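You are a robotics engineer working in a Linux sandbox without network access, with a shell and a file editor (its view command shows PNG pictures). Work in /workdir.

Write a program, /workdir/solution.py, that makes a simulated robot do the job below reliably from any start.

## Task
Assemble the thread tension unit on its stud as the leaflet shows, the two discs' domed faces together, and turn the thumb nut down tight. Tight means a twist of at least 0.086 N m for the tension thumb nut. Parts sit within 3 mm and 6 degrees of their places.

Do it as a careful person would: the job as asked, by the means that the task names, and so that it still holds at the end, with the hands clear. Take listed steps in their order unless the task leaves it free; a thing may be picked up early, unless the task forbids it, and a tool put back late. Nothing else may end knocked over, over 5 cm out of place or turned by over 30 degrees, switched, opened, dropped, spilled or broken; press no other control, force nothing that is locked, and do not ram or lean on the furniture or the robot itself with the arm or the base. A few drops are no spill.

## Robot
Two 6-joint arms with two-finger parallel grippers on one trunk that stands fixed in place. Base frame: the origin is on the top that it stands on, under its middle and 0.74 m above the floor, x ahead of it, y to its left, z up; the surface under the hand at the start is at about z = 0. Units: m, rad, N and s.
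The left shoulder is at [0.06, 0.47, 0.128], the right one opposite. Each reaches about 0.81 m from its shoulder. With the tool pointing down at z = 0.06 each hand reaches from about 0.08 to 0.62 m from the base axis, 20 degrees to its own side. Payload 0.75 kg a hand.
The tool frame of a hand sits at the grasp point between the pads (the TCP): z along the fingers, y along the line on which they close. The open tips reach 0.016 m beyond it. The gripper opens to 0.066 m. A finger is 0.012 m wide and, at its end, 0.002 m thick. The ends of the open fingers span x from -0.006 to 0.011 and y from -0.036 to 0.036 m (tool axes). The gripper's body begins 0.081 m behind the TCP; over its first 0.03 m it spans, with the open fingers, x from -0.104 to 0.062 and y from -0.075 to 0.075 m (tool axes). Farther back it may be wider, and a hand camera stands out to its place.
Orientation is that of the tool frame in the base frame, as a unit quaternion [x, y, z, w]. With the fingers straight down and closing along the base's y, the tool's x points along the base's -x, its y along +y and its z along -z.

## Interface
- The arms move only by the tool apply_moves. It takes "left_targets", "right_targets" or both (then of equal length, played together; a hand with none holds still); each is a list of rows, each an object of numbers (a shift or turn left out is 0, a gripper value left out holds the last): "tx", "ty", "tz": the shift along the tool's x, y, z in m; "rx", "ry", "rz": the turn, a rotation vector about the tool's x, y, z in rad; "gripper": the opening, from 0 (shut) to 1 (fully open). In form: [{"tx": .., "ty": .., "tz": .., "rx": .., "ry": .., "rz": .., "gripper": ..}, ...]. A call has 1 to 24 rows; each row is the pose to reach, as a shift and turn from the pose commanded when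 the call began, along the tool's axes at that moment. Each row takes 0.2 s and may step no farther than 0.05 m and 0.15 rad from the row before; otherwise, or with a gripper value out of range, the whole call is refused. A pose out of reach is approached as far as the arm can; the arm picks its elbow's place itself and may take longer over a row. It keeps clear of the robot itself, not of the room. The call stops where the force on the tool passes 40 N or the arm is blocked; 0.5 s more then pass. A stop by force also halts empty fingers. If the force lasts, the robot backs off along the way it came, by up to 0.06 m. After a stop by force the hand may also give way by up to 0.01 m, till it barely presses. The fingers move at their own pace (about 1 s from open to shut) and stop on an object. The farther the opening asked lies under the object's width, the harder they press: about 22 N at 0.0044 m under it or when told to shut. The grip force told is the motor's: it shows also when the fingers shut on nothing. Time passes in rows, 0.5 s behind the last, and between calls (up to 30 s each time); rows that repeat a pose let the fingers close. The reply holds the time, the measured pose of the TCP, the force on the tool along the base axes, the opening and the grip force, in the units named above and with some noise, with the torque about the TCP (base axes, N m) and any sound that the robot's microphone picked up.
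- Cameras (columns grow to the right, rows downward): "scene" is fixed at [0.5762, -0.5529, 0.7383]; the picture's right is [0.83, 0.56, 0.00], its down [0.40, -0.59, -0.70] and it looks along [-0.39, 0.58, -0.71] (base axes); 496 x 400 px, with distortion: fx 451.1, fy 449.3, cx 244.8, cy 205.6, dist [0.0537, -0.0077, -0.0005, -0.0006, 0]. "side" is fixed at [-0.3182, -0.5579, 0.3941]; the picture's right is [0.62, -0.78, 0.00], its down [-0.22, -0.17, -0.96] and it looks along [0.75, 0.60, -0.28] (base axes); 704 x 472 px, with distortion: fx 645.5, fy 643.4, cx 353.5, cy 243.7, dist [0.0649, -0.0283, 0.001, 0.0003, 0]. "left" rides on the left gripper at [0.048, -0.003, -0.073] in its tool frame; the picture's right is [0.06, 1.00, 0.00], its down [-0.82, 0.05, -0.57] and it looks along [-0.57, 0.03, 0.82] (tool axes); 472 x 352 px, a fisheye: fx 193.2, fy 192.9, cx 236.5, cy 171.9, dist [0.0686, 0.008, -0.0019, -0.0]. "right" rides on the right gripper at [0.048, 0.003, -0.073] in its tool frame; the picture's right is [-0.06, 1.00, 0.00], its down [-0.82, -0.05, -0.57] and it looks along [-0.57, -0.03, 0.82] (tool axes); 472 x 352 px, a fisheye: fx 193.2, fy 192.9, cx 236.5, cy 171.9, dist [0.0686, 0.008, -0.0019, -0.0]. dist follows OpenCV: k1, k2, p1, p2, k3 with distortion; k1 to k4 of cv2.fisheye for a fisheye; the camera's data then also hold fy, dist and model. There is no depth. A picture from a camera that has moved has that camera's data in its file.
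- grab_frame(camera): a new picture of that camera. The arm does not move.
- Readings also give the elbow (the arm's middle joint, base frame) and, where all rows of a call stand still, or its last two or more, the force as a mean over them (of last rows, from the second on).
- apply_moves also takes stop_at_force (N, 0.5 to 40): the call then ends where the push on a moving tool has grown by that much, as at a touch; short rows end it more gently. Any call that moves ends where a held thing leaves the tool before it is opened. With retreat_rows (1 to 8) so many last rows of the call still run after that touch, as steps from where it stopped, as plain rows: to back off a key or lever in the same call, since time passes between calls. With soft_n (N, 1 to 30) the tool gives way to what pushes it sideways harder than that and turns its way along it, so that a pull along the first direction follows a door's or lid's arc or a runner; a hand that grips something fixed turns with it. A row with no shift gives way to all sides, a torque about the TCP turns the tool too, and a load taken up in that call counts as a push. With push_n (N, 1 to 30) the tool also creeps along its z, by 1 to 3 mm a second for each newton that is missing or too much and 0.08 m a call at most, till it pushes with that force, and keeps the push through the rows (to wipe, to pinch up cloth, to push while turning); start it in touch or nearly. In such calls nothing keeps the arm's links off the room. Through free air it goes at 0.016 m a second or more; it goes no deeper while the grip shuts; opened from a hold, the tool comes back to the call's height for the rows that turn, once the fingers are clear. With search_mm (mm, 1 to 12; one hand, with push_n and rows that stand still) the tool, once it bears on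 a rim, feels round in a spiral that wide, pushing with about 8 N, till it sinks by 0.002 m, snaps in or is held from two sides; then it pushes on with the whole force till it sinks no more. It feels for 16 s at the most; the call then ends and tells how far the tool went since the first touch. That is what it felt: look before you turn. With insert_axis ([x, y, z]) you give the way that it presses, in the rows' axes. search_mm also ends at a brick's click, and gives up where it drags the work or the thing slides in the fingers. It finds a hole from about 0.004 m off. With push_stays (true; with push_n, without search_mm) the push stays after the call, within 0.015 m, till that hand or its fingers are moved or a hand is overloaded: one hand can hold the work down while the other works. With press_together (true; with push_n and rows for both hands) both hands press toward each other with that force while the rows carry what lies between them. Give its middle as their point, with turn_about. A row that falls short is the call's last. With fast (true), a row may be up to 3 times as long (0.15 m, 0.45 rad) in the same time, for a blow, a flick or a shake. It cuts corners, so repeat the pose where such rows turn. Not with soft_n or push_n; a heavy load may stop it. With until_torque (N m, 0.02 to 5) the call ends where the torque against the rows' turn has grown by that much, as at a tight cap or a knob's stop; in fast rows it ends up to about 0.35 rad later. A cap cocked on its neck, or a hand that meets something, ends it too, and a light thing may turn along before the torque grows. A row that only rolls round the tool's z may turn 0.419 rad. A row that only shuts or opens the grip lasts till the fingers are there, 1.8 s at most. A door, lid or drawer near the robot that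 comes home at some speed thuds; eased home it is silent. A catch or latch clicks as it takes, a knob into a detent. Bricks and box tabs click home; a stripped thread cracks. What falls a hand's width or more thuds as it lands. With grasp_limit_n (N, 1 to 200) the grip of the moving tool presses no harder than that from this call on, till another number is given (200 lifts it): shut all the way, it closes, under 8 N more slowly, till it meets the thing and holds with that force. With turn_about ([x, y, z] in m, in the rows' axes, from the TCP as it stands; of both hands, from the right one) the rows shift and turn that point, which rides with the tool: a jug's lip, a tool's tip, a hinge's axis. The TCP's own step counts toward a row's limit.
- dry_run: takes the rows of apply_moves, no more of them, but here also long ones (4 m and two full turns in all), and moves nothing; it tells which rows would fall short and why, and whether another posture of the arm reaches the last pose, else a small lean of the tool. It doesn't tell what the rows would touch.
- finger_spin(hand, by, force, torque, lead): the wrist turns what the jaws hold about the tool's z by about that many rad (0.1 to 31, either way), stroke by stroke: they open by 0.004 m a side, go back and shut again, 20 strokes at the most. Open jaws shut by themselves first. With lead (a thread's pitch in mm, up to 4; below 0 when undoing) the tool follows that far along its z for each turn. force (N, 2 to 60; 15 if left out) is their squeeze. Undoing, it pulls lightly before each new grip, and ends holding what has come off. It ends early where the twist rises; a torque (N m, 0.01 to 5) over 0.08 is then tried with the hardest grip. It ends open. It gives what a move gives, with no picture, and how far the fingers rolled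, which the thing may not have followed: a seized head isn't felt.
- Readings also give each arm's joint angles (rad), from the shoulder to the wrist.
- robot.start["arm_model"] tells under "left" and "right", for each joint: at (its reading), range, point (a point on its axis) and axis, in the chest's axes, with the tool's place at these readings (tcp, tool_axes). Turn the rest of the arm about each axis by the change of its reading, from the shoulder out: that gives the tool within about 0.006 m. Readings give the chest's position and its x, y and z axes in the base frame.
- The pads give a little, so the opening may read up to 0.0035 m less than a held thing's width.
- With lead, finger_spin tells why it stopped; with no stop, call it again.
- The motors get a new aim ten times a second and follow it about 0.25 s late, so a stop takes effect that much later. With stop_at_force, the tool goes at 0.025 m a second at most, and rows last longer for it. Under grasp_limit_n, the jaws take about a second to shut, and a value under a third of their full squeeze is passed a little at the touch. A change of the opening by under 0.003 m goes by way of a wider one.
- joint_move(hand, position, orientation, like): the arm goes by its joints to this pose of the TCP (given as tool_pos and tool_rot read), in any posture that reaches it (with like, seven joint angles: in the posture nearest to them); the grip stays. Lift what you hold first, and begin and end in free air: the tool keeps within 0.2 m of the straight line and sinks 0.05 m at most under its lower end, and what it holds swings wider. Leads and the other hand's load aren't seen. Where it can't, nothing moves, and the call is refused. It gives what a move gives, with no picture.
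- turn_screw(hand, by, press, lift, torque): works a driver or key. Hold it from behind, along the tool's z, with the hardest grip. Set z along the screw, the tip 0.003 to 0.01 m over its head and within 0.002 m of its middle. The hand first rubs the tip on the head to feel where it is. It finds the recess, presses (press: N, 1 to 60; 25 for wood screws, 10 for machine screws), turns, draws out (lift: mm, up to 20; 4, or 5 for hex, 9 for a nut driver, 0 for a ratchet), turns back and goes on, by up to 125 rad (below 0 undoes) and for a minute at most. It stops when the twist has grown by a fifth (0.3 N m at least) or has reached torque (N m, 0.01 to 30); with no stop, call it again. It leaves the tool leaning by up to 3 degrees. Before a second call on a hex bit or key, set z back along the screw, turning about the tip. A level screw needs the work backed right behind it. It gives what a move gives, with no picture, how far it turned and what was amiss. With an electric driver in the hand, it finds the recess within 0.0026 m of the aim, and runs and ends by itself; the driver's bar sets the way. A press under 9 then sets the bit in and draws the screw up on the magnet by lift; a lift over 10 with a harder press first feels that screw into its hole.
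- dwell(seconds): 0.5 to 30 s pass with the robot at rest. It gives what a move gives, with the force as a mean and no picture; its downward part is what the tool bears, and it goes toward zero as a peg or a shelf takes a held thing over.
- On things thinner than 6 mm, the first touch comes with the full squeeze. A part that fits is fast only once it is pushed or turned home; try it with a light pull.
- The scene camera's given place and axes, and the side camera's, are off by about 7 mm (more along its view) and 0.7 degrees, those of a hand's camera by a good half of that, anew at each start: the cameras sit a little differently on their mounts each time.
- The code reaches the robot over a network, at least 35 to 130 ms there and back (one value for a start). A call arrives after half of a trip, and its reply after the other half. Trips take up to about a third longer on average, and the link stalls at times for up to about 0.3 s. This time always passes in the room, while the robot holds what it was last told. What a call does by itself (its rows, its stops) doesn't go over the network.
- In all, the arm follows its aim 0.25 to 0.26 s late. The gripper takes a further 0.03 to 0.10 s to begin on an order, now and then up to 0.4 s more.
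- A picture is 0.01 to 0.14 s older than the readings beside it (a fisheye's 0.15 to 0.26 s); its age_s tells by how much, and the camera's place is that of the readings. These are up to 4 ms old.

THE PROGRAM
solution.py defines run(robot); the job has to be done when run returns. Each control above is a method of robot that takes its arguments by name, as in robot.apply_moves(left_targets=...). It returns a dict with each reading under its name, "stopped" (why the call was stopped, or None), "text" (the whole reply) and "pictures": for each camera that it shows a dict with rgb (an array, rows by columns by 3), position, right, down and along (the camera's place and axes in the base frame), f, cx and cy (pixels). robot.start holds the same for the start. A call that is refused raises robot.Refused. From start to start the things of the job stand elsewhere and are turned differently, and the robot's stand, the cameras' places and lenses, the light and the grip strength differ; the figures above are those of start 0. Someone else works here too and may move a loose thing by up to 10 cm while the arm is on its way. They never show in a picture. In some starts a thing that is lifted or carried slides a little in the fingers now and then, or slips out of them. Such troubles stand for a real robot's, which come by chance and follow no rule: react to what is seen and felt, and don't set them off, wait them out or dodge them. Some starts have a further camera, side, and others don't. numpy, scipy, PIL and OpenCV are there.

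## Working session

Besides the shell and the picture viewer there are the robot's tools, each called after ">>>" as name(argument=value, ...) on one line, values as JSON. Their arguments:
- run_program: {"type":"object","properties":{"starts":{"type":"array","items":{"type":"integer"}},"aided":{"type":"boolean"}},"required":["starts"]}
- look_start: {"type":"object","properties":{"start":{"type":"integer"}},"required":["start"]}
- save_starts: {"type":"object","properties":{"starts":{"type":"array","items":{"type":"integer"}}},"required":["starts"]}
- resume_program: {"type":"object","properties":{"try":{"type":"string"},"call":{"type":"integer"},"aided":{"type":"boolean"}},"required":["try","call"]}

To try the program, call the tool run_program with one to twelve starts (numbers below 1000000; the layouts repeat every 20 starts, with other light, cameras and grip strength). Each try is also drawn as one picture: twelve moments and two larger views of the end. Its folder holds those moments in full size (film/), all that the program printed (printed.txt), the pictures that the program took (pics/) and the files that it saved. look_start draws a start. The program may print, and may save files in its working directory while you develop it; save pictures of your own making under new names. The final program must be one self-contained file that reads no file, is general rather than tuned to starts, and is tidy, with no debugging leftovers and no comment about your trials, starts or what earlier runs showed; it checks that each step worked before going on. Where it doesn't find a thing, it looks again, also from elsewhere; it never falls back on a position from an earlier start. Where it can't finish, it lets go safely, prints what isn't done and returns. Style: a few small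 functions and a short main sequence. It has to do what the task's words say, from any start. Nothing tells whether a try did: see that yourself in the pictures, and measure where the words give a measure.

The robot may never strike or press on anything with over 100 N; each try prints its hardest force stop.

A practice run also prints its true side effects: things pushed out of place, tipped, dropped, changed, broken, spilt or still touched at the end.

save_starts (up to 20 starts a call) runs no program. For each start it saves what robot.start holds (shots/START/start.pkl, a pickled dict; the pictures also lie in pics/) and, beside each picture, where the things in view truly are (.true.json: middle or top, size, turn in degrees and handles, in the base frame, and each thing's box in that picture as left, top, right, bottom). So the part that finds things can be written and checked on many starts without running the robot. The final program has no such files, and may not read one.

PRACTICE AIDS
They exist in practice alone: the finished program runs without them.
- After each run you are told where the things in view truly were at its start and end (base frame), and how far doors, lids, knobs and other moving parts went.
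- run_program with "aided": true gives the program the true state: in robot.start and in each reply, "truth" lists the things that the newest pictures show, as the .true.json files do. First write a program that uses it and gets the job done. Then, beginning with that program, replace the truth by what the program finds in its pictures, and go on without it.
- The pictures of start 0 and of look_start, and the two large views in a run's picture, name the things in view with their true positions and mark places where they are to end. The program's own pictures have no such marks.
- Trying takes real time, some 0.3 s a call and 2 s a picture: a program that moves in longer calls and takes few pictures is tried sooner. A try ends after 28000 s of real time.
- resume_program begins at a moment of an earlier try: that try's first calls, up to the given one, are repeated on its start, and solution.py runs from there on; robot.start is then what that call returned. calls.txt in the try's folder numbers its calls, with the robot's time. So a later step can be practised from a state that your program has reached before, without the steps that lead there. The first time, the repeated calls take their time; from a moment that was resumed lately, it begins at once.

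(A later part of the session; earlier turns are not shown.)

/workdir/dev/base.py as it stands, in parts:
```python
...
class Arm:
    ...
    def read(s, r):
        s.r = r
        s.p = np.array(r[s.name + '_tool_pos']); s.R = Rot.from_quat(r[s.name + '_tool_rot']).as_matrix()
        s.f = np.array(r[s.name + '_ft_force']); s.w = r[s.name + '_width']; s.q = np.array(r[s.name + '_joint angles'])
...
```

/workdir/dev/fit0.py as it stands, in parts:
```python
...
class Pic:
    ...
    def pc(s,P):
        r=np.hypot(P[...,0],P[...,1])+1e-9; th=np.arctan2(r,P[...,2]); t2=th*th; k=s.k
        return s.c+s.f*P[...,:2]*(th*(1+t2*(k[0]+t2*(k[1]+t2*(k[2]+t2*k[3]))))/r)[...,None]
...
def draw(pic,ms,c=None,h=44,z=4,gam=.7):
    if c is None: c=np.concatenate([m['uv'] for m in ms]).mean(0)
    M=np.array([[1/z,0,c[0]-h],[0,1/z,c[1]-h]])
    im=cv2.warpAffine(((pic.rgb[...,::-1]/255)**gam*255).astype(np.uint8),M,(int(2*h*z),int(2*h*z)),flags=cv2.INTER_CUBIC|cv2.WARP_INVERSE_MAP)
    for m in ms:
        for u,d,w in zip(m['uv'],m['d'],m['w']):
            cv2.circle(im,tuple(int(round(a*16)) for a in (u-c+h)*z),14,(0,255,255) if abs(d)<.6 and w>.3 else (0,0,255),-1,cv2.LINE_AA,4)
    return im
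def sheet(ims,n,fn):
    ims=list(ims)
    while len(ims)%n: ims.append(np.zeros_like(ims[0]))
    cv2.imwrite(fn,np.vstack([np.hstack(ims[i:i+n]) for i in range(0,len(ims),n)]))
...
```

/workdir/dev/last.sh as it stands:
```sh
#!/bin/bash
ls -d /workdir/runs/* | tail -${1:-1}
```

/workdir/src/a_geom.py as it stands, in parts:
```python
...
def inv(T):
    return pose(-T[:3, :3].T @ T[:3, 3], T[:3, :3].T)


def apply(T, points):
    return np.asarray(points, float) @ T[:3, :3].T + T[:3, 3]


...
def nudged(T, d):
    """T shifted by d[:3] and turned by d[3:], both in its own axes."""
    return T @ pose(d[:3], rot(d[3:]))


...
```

```bash
cd /workdir; cut -c1-190 $(dev/last.sh)/printed.txt | head -24
```

```text
park [ 249.39 -330.79  201.12]  f [2.8 2.6 2. ] w 66.1
finger [ 249.29 -330.99  200.92]  f [3.9 2.8 2.2] w 66.1
finger [ 248.99 -331.29  201.22]  f [1.7 2.5 2.5] w 44.0
finger [ 249.19 -331.39  201.12]  f [2.9 2.  2.2] w 24.0
finger [ 249.19 -331.49  201.12]  f [ 0.2  1.1 -0.5] w 7.9
finger [ 249.29 -331.69  201.22]  f [ 1.   0.9 -0.9] w 0.0
False [-1.05  1.15  0.13  0.    1.86  0.  ]
False [-1.05  1.15  0.13 -0.    1.86  1.31]
False [-1.05  1.15  0.13  0.    1.86 -1.84]
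above [341.12 -19.95 140.  ] (array([-0.88,  1.05, -0.  ]), array([-0.18, -0.2 ,  0.24])) f [-4.3 -8.5 -2.6] w 30.4
above [342.43 -20.64 139.6 ] (array([ 0.43,  0.36, -0.4 ]), array([ 0.29, -0.13, -0.02])) f [0.4 1.4 0.5] w 30.4
at [341.16 -21.85  91.9 ] (array([-0.84, -0.85, -0.1 ]), array([-0.01, -0.01, -0.02])) f [1.2 1.7 2.3] w 30.4
at [341.57 -21.44  92.3 ] (array([-0.43, -0.44,  0.3 ]), array([ 0.05,  0.14, -0.02])) f [-3.9 -7.1 -1.6] w 30.4
dwell [341.87 -21.33  92.6 ]  f [-4.3 -5.4 -1.2] w 30.4
grip [343.07 -21.23  92.81]  f [2.2 2.8 4.3] w 5.9
[{'name': 'tension stud block', 'centre': [0.342, -0.021, 0.064], 'size': [0.1, 0.08, 0.104], 'yaw': 45.0, 'tilt': 0, 'foot_top_z': [0.012, 0.116]}]
lift [341.71 -22.88 114.15] (array([ -0.29,  -1.88, -10.85]), array([0.16, 1.06, 0.09])) f [ -2.4  -2.8 -13.9] w 5.9
dwell [341.61 -22.98 115.55]  f [ -2.1  -5.8 -13.3] w 5.9
[{'name': 'tension stud block', 'centre': [0.342, -0.022, 0.064], 'size': [0.1, 0.08, 0.104], 'yaw': 45.0, 'tilt': 0, 'foot_top_z': [0.012, 0.116]}]
carry [278.65 -13.44 115.3 ] (array([13.65, -3.44, -9.7 ]), array([0.68, 0.83, 1.2 ])) f [ 9.7  7.5 -2.9] w 5.8
[{'name': 'tension stud block', 'centre': [0.278, -0.01, 0.064], 'size': [0.1, 0.08, 0.104], 'yaw': 61.0, 'tilt': 0, 'foot_top_z': [0.012, 0.116]}]
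down [278.2  -12.72 110.89] (array([13.2 , -2.72, 18.89]), array([ 1.72, -1.96,  0.95])) f [ 9.5  3.4 12.5] w 5.9
[{'name': 'tension stud block', 'centre': [0.278, -0.01, 0.064], 'size': [0.1, 0.08, 0.104], 'yaw': 61.0, 'tilt': 0, 'foot_top_z': [0.012, 0.116]}]
[{'name': 'tension stud block', 'centre': [0.278, -0.01, 0.064], 'size': [0.1, 0.08, 0.104], 'yaw': 61.0, 'tilt': 0, 'foot_top_z': [0.012, 0.116]}]
```

```bash
cd /workdir; cat > dev/t8.py <<'E'
exec(open('dev/fit0.py').read()); import glob
log=pickle.load(open('runs/009_start0/log.pkl','rb'))
ims=[]
for l in [log[2],log[4]]+log[-3:-1]:
    pic=Pic(l['pic']); im=draw(pic,[],c=np.array([236,190.]),h=125,z=3,gam=.5)
    cam=l['tool']@nudged(l['mount'],l['error'][6:])
    T=l.get('other',l['tool']); w=l.get('ow',l['w'])
    for y in (-w/2,w/2):
      for x in (-6,0,6,11):
        for z in (16,0,-20,-40):
            uv=pic.pc(apply(inv(cam)@T,[x,y,z])); cv2.circle(im,tuple(int(a) for a in (uv-[236,190]+125)*3),2,(0,0,255) if x else (255,0,0),-1)
    ims.append(im)
sheet(ims,2,'v/a.png')
E
python3 dev/t8.py
```

```text
(no output)
```

View /workdir/v/a.png

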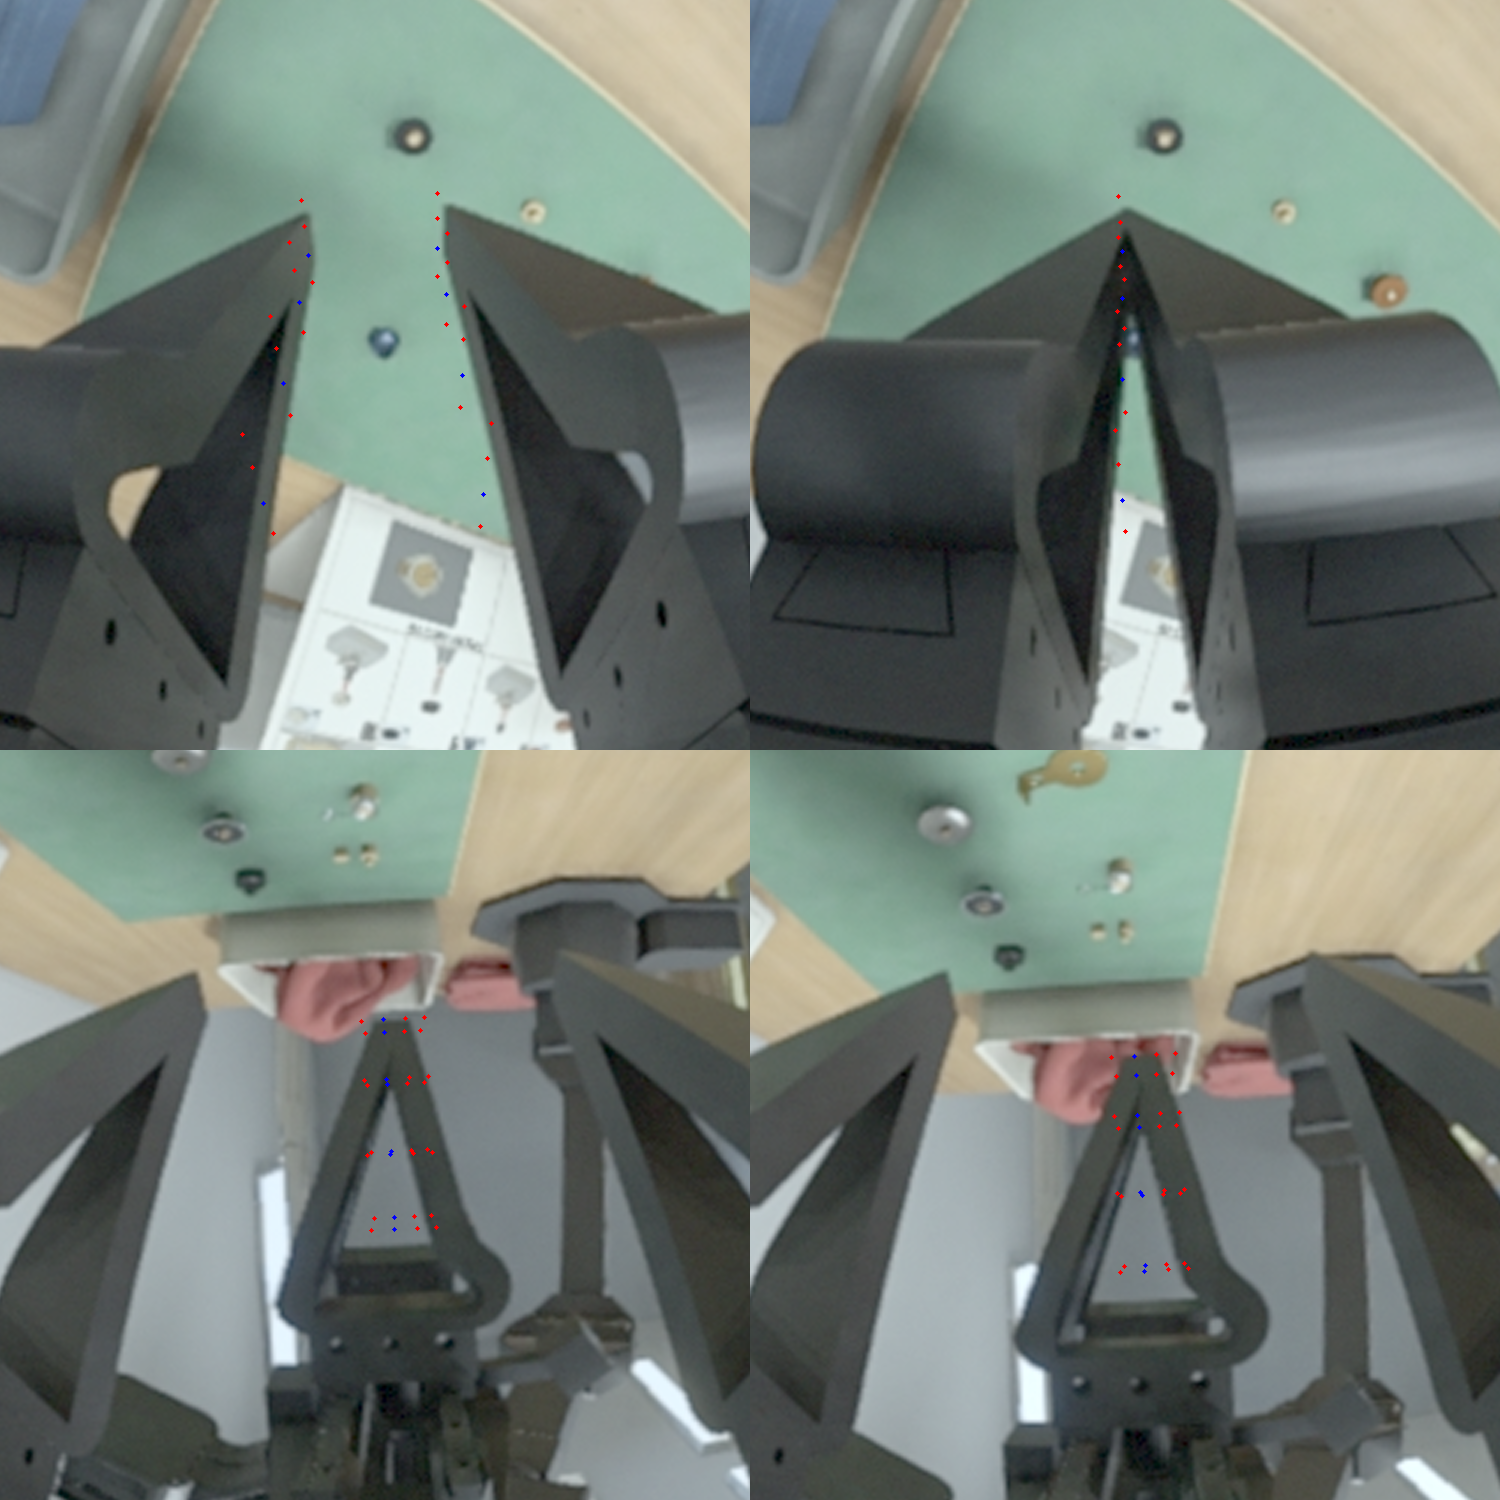

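```bash
cd /workdir; ls -la . src dev runs; cat src/a_geom.py src/b_arm.py
```

```text
.:
total 52
drwxr-xr-x  9 agent agent  4096 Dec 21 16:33 .
drwxr-xr-x 22 root  root   4096 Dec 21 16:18 ..
drwxr-xr-x  2 agent agent  4096 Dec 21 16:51 dev
drwxr-xr-x  2 agent agent  4096 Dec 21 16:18 pics
drwxr-xr-x 11 agent agent  4096 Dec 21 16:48 runs
drwxr-xr-x 22 agent agent  4096 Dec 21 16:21 shots
-rw-r--r--  1 agent agent 11131 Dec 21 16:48 solution.py
drwxr-xr-x  2 agent agent  4096 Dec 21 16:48 src
drwxr-xr-x  3 agent agent  4096 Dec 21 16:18 start0
-rw-r--r--  1 agent agent   639 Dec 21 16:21 tab.py
drwxr-xr-x  2 agent agent  4096 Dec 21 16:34 v

dev:
total 2468
drwxr-xr-x 2 agent agent    4096 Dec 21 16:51 .
drwxr-xr-x 9 agent agent    4096 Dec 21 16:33 ..
-rw-r--r-- 1 agent agent    4517 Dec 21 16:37 ba.py
-rw-r--r-- 1 agent agent 2434796 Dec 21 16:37 ba0.pkl
-rw-r--r-- 1 agent agent    3919 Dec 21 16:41 base.py
-rw-r--r-- 1 agent agent     834 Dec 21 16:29 cam.py
-rw-r--r-- 1 agent agent    1405 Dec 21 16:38 dims.pkl
-rw-r--r-- 1 agent agent    1071 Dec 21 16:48 exp_head.py
-rw-r--r-- 1 agent agent    7841 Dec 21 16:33 fit0.py
-rw-r--r-- 1 agent agent    7322 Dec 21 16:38 init.pkl
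-rw-r--r-- 1 agent agent     721 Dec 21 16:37 kin0.py
-rwxr-xr-x 1 agent agent      50 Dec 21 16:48 last.sh
-rw-r--r-- 1 agent agent     626 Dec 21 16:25 t1.py
-rw-r--r-- 1 agent agent     565 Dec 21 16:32 t2.py
-rw-r--r-- 1 agent agent     459 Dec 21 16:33 t3.py
-rw-r--r-- 1 agent agent     351 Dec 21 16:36 t4.py
-rw-r--r-- 1 agent agent    1387 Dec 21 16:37 t5.py
-rw-r--r-- 1 agent agent     359 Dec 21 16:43 t6.py
-rw-r--r-- 1 agent agent     769 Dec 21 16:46 t7.py
-rw-r--r-- 1 agent agent     600 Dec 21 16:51 t8.py

runs:
total 44
drwxr-xr-x 11 agent agent 4096 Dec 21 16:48 .
drwxr-xr-x  9 agent agent 4096 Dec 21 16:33 ..
drwxr-xr-x  3 agent agent 4096 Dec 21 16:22 002_start6
drwxr-xr-x  4 agent agent 4096 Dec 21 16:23 003_start0
drwxr-xr-x  4 agent agent 4096 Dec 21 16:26 004_start5
drwxr-xr-x  4 agent agent 4096 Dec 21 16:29 005_start0
drwxr-xr-x  4 agent agent 4096 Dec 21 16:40 006_start0
drwxr-xr-x  4 agent agent 4096 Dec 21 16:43 007_start0
drwxr-xr-x  4 agent agent 4096 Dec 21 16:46 008_start0
drwxr-xr-x  4 agent agent 4096 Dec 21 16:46 008_start9
drwxr-xr-x  4 agent agent 4096 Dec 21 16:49 009_start0

src:
total 20
drwxr-xr-x 2 agent agent 4096 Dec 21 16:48 .
drwxr-xr-x 9 agent agent 4096 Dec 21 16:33 ..
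-rw-r--r-- 1 agent agent 1490 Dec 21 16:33 a_geom.py
-rw-r--r-- 1 agent agent 6767 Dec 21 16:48 b_arm.py
import cv2
import numpy as np
from scipy.optimize import least_squares
from scipy.spatial.transform import Rotation

X, Y, Z = np.eye(3)


# ---------------------------------------------------------------- poses (4 x 4, in mm)

def pose(place=(0, 0, 0), turn=None):
    T = np.eye(4)
    T[:3, 3] = place
    if turn is not None:
        T[:3, :3] = turn
    return T


def rot(vector):
    return cv2.Rodrigues(np.array(vector, float))[0]


def rotvec(R):
    return Rotation.from_matrix(R[:3, :3]).as_rotvec()


def spin(axis, degrees):
    return pose(turn=rot(axis * np.radians(degrees)))


def inv(T):
    return pose(-T[:3, :3].T @ T[:3, 3], T[:3, :3].T)


def apply(T, points):
    return np.asarray(points, float) @ T[:3, :3].T + T[:3, 3]


def unit(v):
    return v / (np.linalg.norm(v, axis=-1, keepdims=True) + 1e-12)


def norm(v):
    return np.linalg.norm(v, axis=-1)


def angle(a, b):
    return np.degrees(np.arccos(np.clip(unit(a) @ unit(b), -1, 1)))


def nudged(T, d):
    """T shifted by d[:3] and turned by d[3:], both in its own axes."""
    return T @ pose(d[:3], rot(d[3:]))


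def offset(A, B):
    """The d for which nudged(A, d) is B."""
    D = inv(A) @ B
    return np.r_[D[:3, 3], rotvec(D)]


def aimed(T, axis):
    """T turned the shortest way so that its z lies along axis."""
    cross = np.cross(T[:3, 2], axis)
    way = unit(cross) if norm(cross) > 1e-6 else T[:3, 0]
    return pose(T[:3, 3], rot(way * np.radians(angle(T[:3, 2], axis))) @ T[:3, :3])


# ---------------------------------------------------------------- the arms

OPEN = 66.0                                                     # mm between the open pads
FRICTION = np.array([2.5, 16.0, 6.5, 2.6, 4.0, 3.0]) * 1e-3    # rad by which each joint trails
LOWEST = np.array([-2.9, -1.5, 0.3, -2.9, 0.3, -2.9])           # the joints' ranges, with a margin
HIGHEST = np.array([2.9, 1.35, 2.8, 2.9, 2.12, 2.9])


class Trouble(Exception):
    """A step did not work out."""


class Arm:
    """Kinematics of one arm, and moves that make up for the sag and friction of its joints."""

    def __init__(self, robot, name):
        self.robot, self.name = robot, name
        model, chest = robot.start["arm_model"][name], np.array(robot.start["chest position"])
        points = 1000 * (np.array([model["point"][i] for i in (1, 3, 5)] + [model["tcp"]]) + chest)
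        self.shoulder, self.links = points[0], norm(np.diff(points, axis=0))
        self.side = np.sign(self.shoulder[1])
        self.error = np.zeros(12)       # of the six joint readings, and of the camera's mount
        self.drift = np.zeros(6)        # -1..1: the way each joint moved last
        self.aim = None                 # the pose last commanded, while it is known
        self.note(robot.start)
        self.mount = inv(self.forward(self.reading)) @ camera_pose(robot.start["pictures"][name])

    def note(self, reply):
        turn = Rotation.from_quat(reply[self.name + "_tool_rot"]).as_matrix()
        self.reading = self.inverse(pose(1000 * np.array(reply[self.name + "_tool_pos"]), turn))
        self.width = 1000 * reply[self.name + "_width"]
        self.force = np.array(reply[self.name + "_ft_force"])
        return reply

    @property
    def joints(self):
        return self.reading + self.error[:6]

    @property
    def tool(self):
        return self.forward(self.joints)

    def frames(self, q):
        T, frames = pose(self.shoulder), []
        for axis, turn, length in zip((Z, Y, Y, Z, Y, Z), q, (0, *self.links[:2], 0, 0, self.links[2])):
            T = T @ pose(turn=rot(axis * turn)) @ pose(Z * length)
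            frames.append(T)
        return frames

    def forward(self, q):
        return self.frames(q)[-1]

    def inverse(self, T):
        upper, fore, hand = self.links
        wrist = T[:3, 3] - hand * T[:3, 2] - self.shoulder
        elbow = np.arccos(np.clip((wrist @ wrist - upper ** 2 - fore ** 2) / (2 * upper * fore), -1, 1))
        swing = np.arctan2(wrist[1], wrist[0])
        lift = np.arctan2(norm(wrist[:2]), wrist[2]) - np.arctan2(fore * np.sin(elbow), upper + fore * np.cos(elbow))
        R = (rot(Z * swing) @ rot(Y * (lift + elbow))).T @ T[:3, :3]
        return np.array([swing, lift, elbow, np.arctan2(R[1, 2], R[0, 2]),
                         np.arccos(np.clip(R[2, 2], -1, 1)), np.arctan2(R[2, 1], -R[2, 0])])

    def reaches(self, T, margin=0.0):
        q = self.inverse(T)
        return bool(np.all(q > LOWEST + margin) and np.all(q < HIGHEST - margin))

    def facing(self, place, turn=0.0, lean=0.0):
        """The tool at place, fingers down, camera toward the shoulder; turned, and leant (+: camera higher)."""
        heading = np.degrees(np.arctan2(place[1] - self.shoulder[1], place[0] - self.shoulder[0]))
        return pose(place) @ spin(Z, heading + turn) @ spin(Y, 180 + lean)

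    def command(self, q):
        """The pose to ask for so that the joints truly come to q."""
        reach = norm((self.frames(q)[2][:3, 3] - self.shoulder)[:2])
        sag = np.array([0, -4.5e-5 * reach, -7.3e-3, 0, 0, 0])
        return self.forward(q - self.error[:6] + sag + FRICTION * self.drift)

    def play(self, path, grip=None, **options):
        """Run through the joint angles of path, one row each."""
        if self.aim is None:
            self.take_aim()
        aims, last = [], self.joints
        for q in path:
            self.drift = np.clip(self.drift + (q - last) / 0.002, -1, 1)
            aims.append(self.command(q))
            last = q
        for first in range(0, len(aims), 24):
            reply = self.send([offset(self.aim, T) for T in aims[first:first + 24]], grip, **options)
        return reply

    def send(self, steps, grip=None, **options):
        """One call of apply_moves, with rows of mm and rad from the present aim."""
        rows = [dict(zip(("tx", "ty", "tz", "rx", "ry", "rz"), map(float, np.r_[d[:3] / 1000, d[3:]]))) for d in steps]
        if grip is not None:
            rows = [dict(row, gripper=float(np.clip(grip / OPEN, 0, 1))) for row in rows]
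        reply = self.note(self.robot.apply_moves(**{self.name + "_targets": rows}, **options))
        self.aim = None if self.aim is None or reply["stopped"] else nudged(self.aim, steps[-1])
        if reply["stopped"] and not options:
            raise Trouble(f"the {self.name} arm was stopped: {reply['stopped']}")
        return reply

    def take_aim(self):
        """Rows count from the last command; make that a known pose again."""
        self.drift[:] = 0
        aim = self.command(self.joints)
        self.note(self.robot.joint_move(hand=self.name, position=(aim[:3, 3] / 1000).tolist(),
                                        orientation=Rotation.from_matrix(aim[:3, :3]).as_quat().tolist()))
        self.aim = aim

    def line(self, goal, step, start=None):
        """Joint angles along the straight way to goal; the wrist rolls the way that its range allows."""
        start = self.tool if start is None else start
        first, last = self.inverse(start), self.inverse(goal)
        turn = np.abs(last - first)
        count = int(max(norm(goal[:3, 3] - start[:3, 3]) / step,
                        (turn[[0, 3, 5]].sum() + np.radians(angle(start[:3, 2], goal[:3, 2]))) / 0.12)) + 1
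        path = []
        for share in np.arange(1, count + 1) / count:
            q = first + (last - first) * share
            T = pose(start[:3, 3] + (goal[:3, 3] - start[:3, 3]) * share, self.forward(q)[:3, :3])
            path.append(self.inverse(T))
        return path

    def go(self, *goals, step=35.0, grip=None):
        """Move through the poses on straight lines, step mm a row."""
        path, start = [], self.tool
        for goal in goals:
            if not self.reaches(goal, -0.08):
                raise Trouble(f"the {self.name} arm does not reach there")
            path += self.line(goal, step, start)
            path, start = path + path[-1:], goal
        self.play(path, grip)

    def grip(self, width, **options):
        self.send([np.zeros(6)] * 2, width, **options)


def camera_pose(data):
    axes = np.array([data["right"], data["down"], data["along"]]).T
    return pose(1000 * np.array(data["position"]), Rotation.from_matrix(axes).as_matrix())
```

```bash
cd /workdir; cat dev/exp_head.py dev/fit0.py; cat tab.py; cat dev/last.sh
```

```text
import pickle
np.set_printoptions(precision=2, suppress=True, linewidth=170)
def cal0(L, R):
    sl=np.array([-1,1,1,-1,1,-1]); 
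    L.error=np.r_[np.radians([-0.735,-0.199+.22,0.058-.18,2.692,0.482,1.513])*sl,1.958,2.117,4.08,np.radians([0.092,0.28,0.097])]
    R.error=np.r_[np.radians([0.092,-0.703+.22,0.953-.31,-0.028,-0.994,-1.238]),-0.215,1.46,-6.145,np.radians([0.114,0.353,0.191])]
LOG=[]
def snap(A,tag):
    g=A.robot.grab_frame(camera=A.name); d=g['pictures'][A.name]
    LOG.append(dict(tag=tag,arm=A.name,pic=d,reading=A.reading.copy(),tool=A.tool,w=A.width,truth=g.get('truth'),error=A.error.copy(),mount=A.mount)); pickle.dump(LOG,open('log.pkl','wb'))
    return g
def truth(r,name):
    return [t for t in r['truth'] if name in t['name']]
def show(A,tag,goal=None):
    print(tag,A.tool[:3,3],'' if goal is None else (A.tool[:3,3]-goal[:3,3],np.degrees(offset(goal,A.tool)[3:])),'f',A.force,'w',round(A.width,1))
def settle(A,goal,tol=1.0,n=6):
    for i in range(n):
        if norm(A.tool[:3,3]-goal[:3,3])<tol: break
        A.go(goal)
    return i
exec(open('/workdir/src/a_geom.py').read())
import pickle,time
np.set_printoptions(precision=3, suppress=True, linewidth=170)
class Cone:
    def __init__(s, z0, z1, r0, r1=None, x=0, y=0, hollow=False, n=None, rims=(0,1)):
        s.z=np.array([z0,z1],float); s.r=np.array([r0,r0 if r1 is None else r1],float); s.c=np.array([x,y,0.]); s.hollow=hollow; s.rims=rims
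        s.n=n or int(12+4*round(r0)); 
    def inside(s,P,m):
        z=P[...,2]; r=np.hypot(P[...,0]-s.c[0],P[...,1]-s.c[1])
        return (z>s.z[0]+m[1])&(z<s.z[1]-m[1])&(r<np.interp(z,s.z,s.r)-m[0])
    def edges(s,eye):
        a=np.arange(s.n)*2*np.pi/s.n; u=np.c_[np.cos(a),np.sin(a),0*a]; out=[]
        for i in s.rims: out.append((s.c+u*s.r[i]+Z*s.z[i],np.cross(Z,u)))
        if not s.hollow:
            e=eye-s.c; k=(s.r[1]-s.r[0])/(s.z[1]-s.z[0]); c=(s.r[0]+k*(e[2]-s.z[0]))/(np.hypot(*e[:2])+1e-9)
            if abs(c)<0.97:
                for sg in (1,-1):
                    b=np.arctan2(e[1],e[0])+sg*np.arccos(c); v=np.array([np.cos(b),np.sin(b),0])
                    out.append(line(s.c+v*s.r[0]+Z*s.z[0],s.c+v*s.r[1]+Z*s.z[1],int(round((s.z[1]-s.z[0])/2.5))+2))
        return out
def line(a,b,n):
    t=(np.arange(n)[:,None]+.5)/n
    return a+(b-a)*t, np.tile(unit(b-a),(n,1))
class Prism:
    def __init__(s,z0,z1,pts,step=1.5,posts=True):
        s.z=(z0,z1); s.p=np.array(pts,float); s.step=step; s.hollow=False; s.posts=posts
    def inside(s,P,m):
        e=unit(np.roll(s.p,-1,0)-s.p); n=np.c_[e[:,1],-e[:,0]]
        return (P[...,2]>s.z[0]+m[1])&(P[...,2]<s.z[1]-m[1])&((P[...,:2]@n.T-(s.p*n).sum(1)).max(-1)<-m[0])
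    def edges(s,eye):
        out=[]
        for a,b in zip(s.p,np.roll(s.p,-1,0)):
            for z in s.z: out.append(line(np.r_[a,z],np.r_[b,z],int(round(norm(a-b)/s.step/2))*2+1))
            if s.posts: out.append(line(np.r_[a,s.z[0]],np.r_[a,s.z[1]],int((s.z[1]-s.z[0])/s.step/2)*2+1))
        return out
def box(x0,x1,y0,y1,z0,z1,step=1.5): return Prism(z0,z1,[(x0,y0),(x1,y0),(x1,y1),(x0,y1)],step)
def solid(sh,P,m):
    o=np.zeros(P.shape[:-1],bool)
    for b in sh:
        if not b.hollow: o|=b.inside(P,m)
    for b in sh:
        if b.hollow: o&=~b.inside(P,(-m[0],-1))
    return o
STEPS=np.cumsum(np.r_[np.full(12,.5),np.full(20,1.2),np.full(25,2.5)])
def samples(sh,eye,vis=True):
    P,T,G,ok=[],[],[],[]
    for i,b in enumerate(sh):
        for j,(p,t) in enumerate(b.edges(eye)):
            P.append(p);T.append(t);G.append(np.full(len(p),i*100+j))
            if vis:
                oth=[o for o in sh if o is not b]
                ok.append(np.ones(len(p),bool) if b.hollow else ~solid(oth,p,(0.2,-0.05)))
    P,T,G=map(np.concatenate,(P,T,G))
    if not vis: return P,T,G
    ok=np.concatenate(ok)&~solid(sh,P[:,None]+unit(eye-P)[:,None]*STEPS[:,None],(0.12,0.08)).any(1)
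    return P,T,G,ok
class Pic:
    def __init__(s,d):
        s.d=d; s.rgb=d['rgb']; s.k=d['dist']; s.f=np.array([d['f'],d['fy']]); s.c=np.array([d['cx'],d['cy']])
        s.T=pose(d['position']*1000,Rotation.from_matrix(np.array([d['right'],d['down'],d['along']]).T).as_matrix())
        s.im=s.rgb.astype(np.float32)
    def pc(s,P):
        r=np.hypot(P[...,0],P[...,1])+1e-9; th=np.arctan2(r,P[...,2]); t2=th*th; k=s.k
        return s.c+s.f*P[...,:2]*(th*(1+t2*(k[0]+t2*(k[1]+t2*(k[2]+t2*k[3]))))/r)[...,None]
    def at(s,uv):
        uv=uv.astype(np.float32); return cv2.remap(s.im,uv.reshape(len(uv),-1,2),None,cv2.INTER_CUBIC,borderMode=cv2.BORDER_REPLICATE).reshape(uv.shape[:-1]+(3,))
def seek(pic,uv,n,L):
    o=np.arange(-L-1,L+1.01,.5); t=np.c_[-n[:,1],n[:,0]]
    v=sum(pic.at(uv[:,None]+o[:,None]*n[:,None]+k*t[:,None]) for k in (-.7,0,.7))/3
    g=norm(v[:,2:]-v[:,:-2]); o=o[1:-1]; lev=np.sqrt(v.mean((1,2))+10)[:,None]; g=g/lev
    pk=(g[:,1:-1]>=g[:,:-2])&(g[:,1:-1]>g[:,2:]); sc=np.where(pk,np.minimum(g[:,1:-1],1+.2*g[:,1:-1])*np.exp(-.5*(o[1:-1]/(.7*L))**2),0)
    i=sc.argmax(1)+1; r=np.arange(len(i)); a,b,c=g[r,i-1],g[r,i],g[r,i+1]
    d=o[i]+.25*np.clip((a-c)/(a-2*b+c-1e-9),-1,1)
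    return d,np.where(sc.max(1)>0,b,0)
def measure(pic,sh,C,L,mask=None):
    "C: object in camera"
    P,T,G,ok=samples(sh,inv(C)[:3,3]); uv=pic.pc(apply(C,P)); t=unit(pic.pc(apply(C,P+.1*T))-uv); n=np.c_[t[:,1],-t[:,0]]
    ok&=(uv>3).all(1)&(uv<[468,348]).all(1)&(norm(uv-pic.c)<225)
    if mask is not None: ok&=~mask[np.clip(uv[:,1].astype(int),0,351),np.clip(uv[:,0].astype(int),0,471)]
    if ok.sum()<8: return None
    d,g=seek(pic,uv[ok],n[ok],L)
    return dict(ok=ok,P=P[ok],G=G[ok],uv=uv[ok],n=n[ok],d=d,w=np.clip((g-.25)/.8,0,1))
def fit(pic,sh,C,Ls=(8,6,4,3,2,2),sig=(20,20,20,.1,.1,.1),mask=None):
    C0=C; S=np.diag(1/np.array(sig)**2)
    for L in Ls:
        m=measure(pic,sh,C,L,mask)
        if m is None: return None,None
        J=np.array([((pic.pc(apply(nudged(C,e),m['P']))-m['uv'])*m['n']).sum(1) for e in np.eye(6)*1e-4]).T/1e-4
        x=np.zeros(6); e=offset(C0,C); s=.25*L
        for k in range(6):
            r=m['d']-J@x; w=m['w']/(1+(r/(s*(2 if k<2 else 1)))**2)**2/s**2/4
            x=np.linalg.solve(J.T*w@J+S,J.T*w@m['d']-S@e)
        C=nudged(C,x)
    return C,measure(pic,sh,C,2,mask)
def draw(pic,ms,c=None,h=44,z=4,gam=.7):
    if c is None: c=np.concatenate([m['uv'] for m in ms]).mean(0)
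    M=np.array([[1/z,0,c[0]-h],[0,1/z,c[1]-h]])
    im=cv2.warpAffine(((pic.rgb[...,::-1]/255)**gam*255).astype(np.uint8),M,(int(2*h*z),int(2*h*z)),flags=cv2.INTER_CUBIC|cv2.WARP_INVERSE_MAP)
    for m in ms:
        for u,d,w in zip(m['uv'],m['d'],m['w']):
            cv2.circle(im,tuple(int(round(a*16)) for a in (u-c+h)*z),14,(0,255,255) if abs(d)<.6 and w>.3 else (0,0,255),-1,cv2.LINE_AA,4)
    return im
def sheet(ims,n,fn):
    ims=list(ims)
    while len(ims)%n: ims.append(np.zeros_like(ims[0]))
    cv2.imwrite(fn,np.vstack([np.hstack(ims[i:i+n]) for i in range(0,len(ims),n)]))
D0=dict(bx=50,by=40,bh=26,ph=28,pr=21,pr2=7,px=23,pinx=23,pinr=2,pinh=55,sr=3,sh=104,
 bar_r=13,bar_h=10,bar_n=5.75,bar_H=18,bar_b=3.7, cs_r=7.8,cs_i=6,cs_h=7,cs_x=23,cs_e=3.3,cs_z=7,
 g_r=15,g_t=1.5,g_w=6,g_x=30,g_h=13,g_b=3.7,g_px=22,g_pb=2.8, d_r=15,d_t=1,d_b=3.7,d_h=4, rw_r=11,rw_h=3.5,rw_b=3.7, sw_r=9,sw_h=3.5,
 bh_r=9.5,bh_r1=6.5,bh_h=13,bh_b=4, di_r=17.5,di_r1=15.5,di_h=12,di_b=3.7, n_r=12.5,n_h=13,n_b=3.3)
def shapes(D):
    class d: pass
    d.__dict__; o=type('o',(),D)
    b=np.arccos((o.pr-o.pr2)/o.px); a=np.linspace(b,2*np.pi-b,24); a2=np.linspace(-b,b,8)
    egg=np.r_[np.c_[np.cos(a),np.sin(a)]*o.pr,np.c_[np.cos(a2),np.sin(a2)]*o.pr2+[o.px,0]]
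    bore=lambda z0,z1,r,x=0:Cone(z0,z1,r,x=x,hollow=True)
    return {
 'tension stud block':[box(-o.bx,o.bx,-o.by,o.by,0,o.bh,4),Prism(o.bh,o.ph,egg,3,False),Cone(o.ph,o.sh-1,o.sr,rims=(0,1)),Cone(o.ph,o.pinh-1,o.pinr,x=o.pinx)],
 'spring barrel':[Cone(0,o.bar_h,o.bar_r),Cone(o.bar_h,o.bar_H,o.bar_n),bore(0,o.bar_H,o.bar_b)],
 'check spring':[Cone(0,o.cs_h,o.cs_r),bore(0,o.cs_h,o.cs_i),Cone(o.cs_z-.6,o.cs_z+.6,o.cs_e+.7,x=o.cs_x,rims=(1,)),Cone(o.cs_z-.6,o.cs_z+.6,o.cs_e-.7,x=o.cs_x,rims=(1,),hollow=True)],
 'thread guard':[Cone(0,o.g_t,o.g_r),box(10,o.g_x,-o.g_w,o.g_w,0,o.g_t),box(o.g_x-o.g_t,o.g_x,-o.g_w,o.g_w,0,o.g_h),bore(0,o.g_t,o.g_b),bore(0,o.g_t,o.g_pb,o.g_px)],
 'tension disc':[Cone(0,o.d_t,o.d_r,rims=(0,)),Cone(o.d_t,o.d_h,o.d_r,8,rims=()),bore(0,o.d_h,o.d_b)],
 'release washer':[Cone(0,o.rw_h,o.rw_r),bore(0,o.rw_h,o.rw_b)],
 'stop washer':[Cone(0,o.sw_h,o.sw_r)],
 'beehive spring':[Cone(0,o.bh_h,o.bh_r,o.bh_r1),bore(0,o.bh_h,o.bh_b)],
 'numbered dial':[Cone(0,o.di_h,o.di_r,o.di_r1),bore(0,o.di_h,o.di_b)],
 'tension thumb nut':[Cone(0,o.n_h,o.n_r),bore(0,o.n_h,o.n_b)]}
def truepose(t):
    n=t['name']; T=pose(np.array(t['centre'])*1000)@spin(Z,t['yaw'])
    if t['tilt']==180: T=T@spin(X,180)
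    off={'check spring':-9.5,'thread guard':-7.5}.get(n,0)
    return T@pose((off,0,-t['size'][2]*500))
import json,glob,pickle,sys
for s in map(int,sys.argv[1:]):
    d={}
    for f in glob.glob(f'shots/{s}/pics/*.true.json'):
        for t in json.load(open(f))['things']:
            d[t['name']]=t
    st=pickle.load(open(f'shots/{s}/start.pkl','rb'))
    o=f'{s:2d} {len(st["pictures"])}'
    for n in ['tension stud block','spring barrel','thread guard','beehive spring','tension thumb nut','numbered dial']:
        t=d.get(n)
        if not t: o+=' | none'; continue
        c=t['centre']; o+=f' |{n.split()[-1][:3]} {c[0]*1000:.0f},{c[1]*1000:.0f},{c[2]*1000:.0f} y{t["yaw"]:.0f}'+(f' T{t["tilt"]}' if t['tilt'] else '')
    print(o)
#!/bin/bash
ls -d /workdir/runs/* | tail -${1:-1}
```

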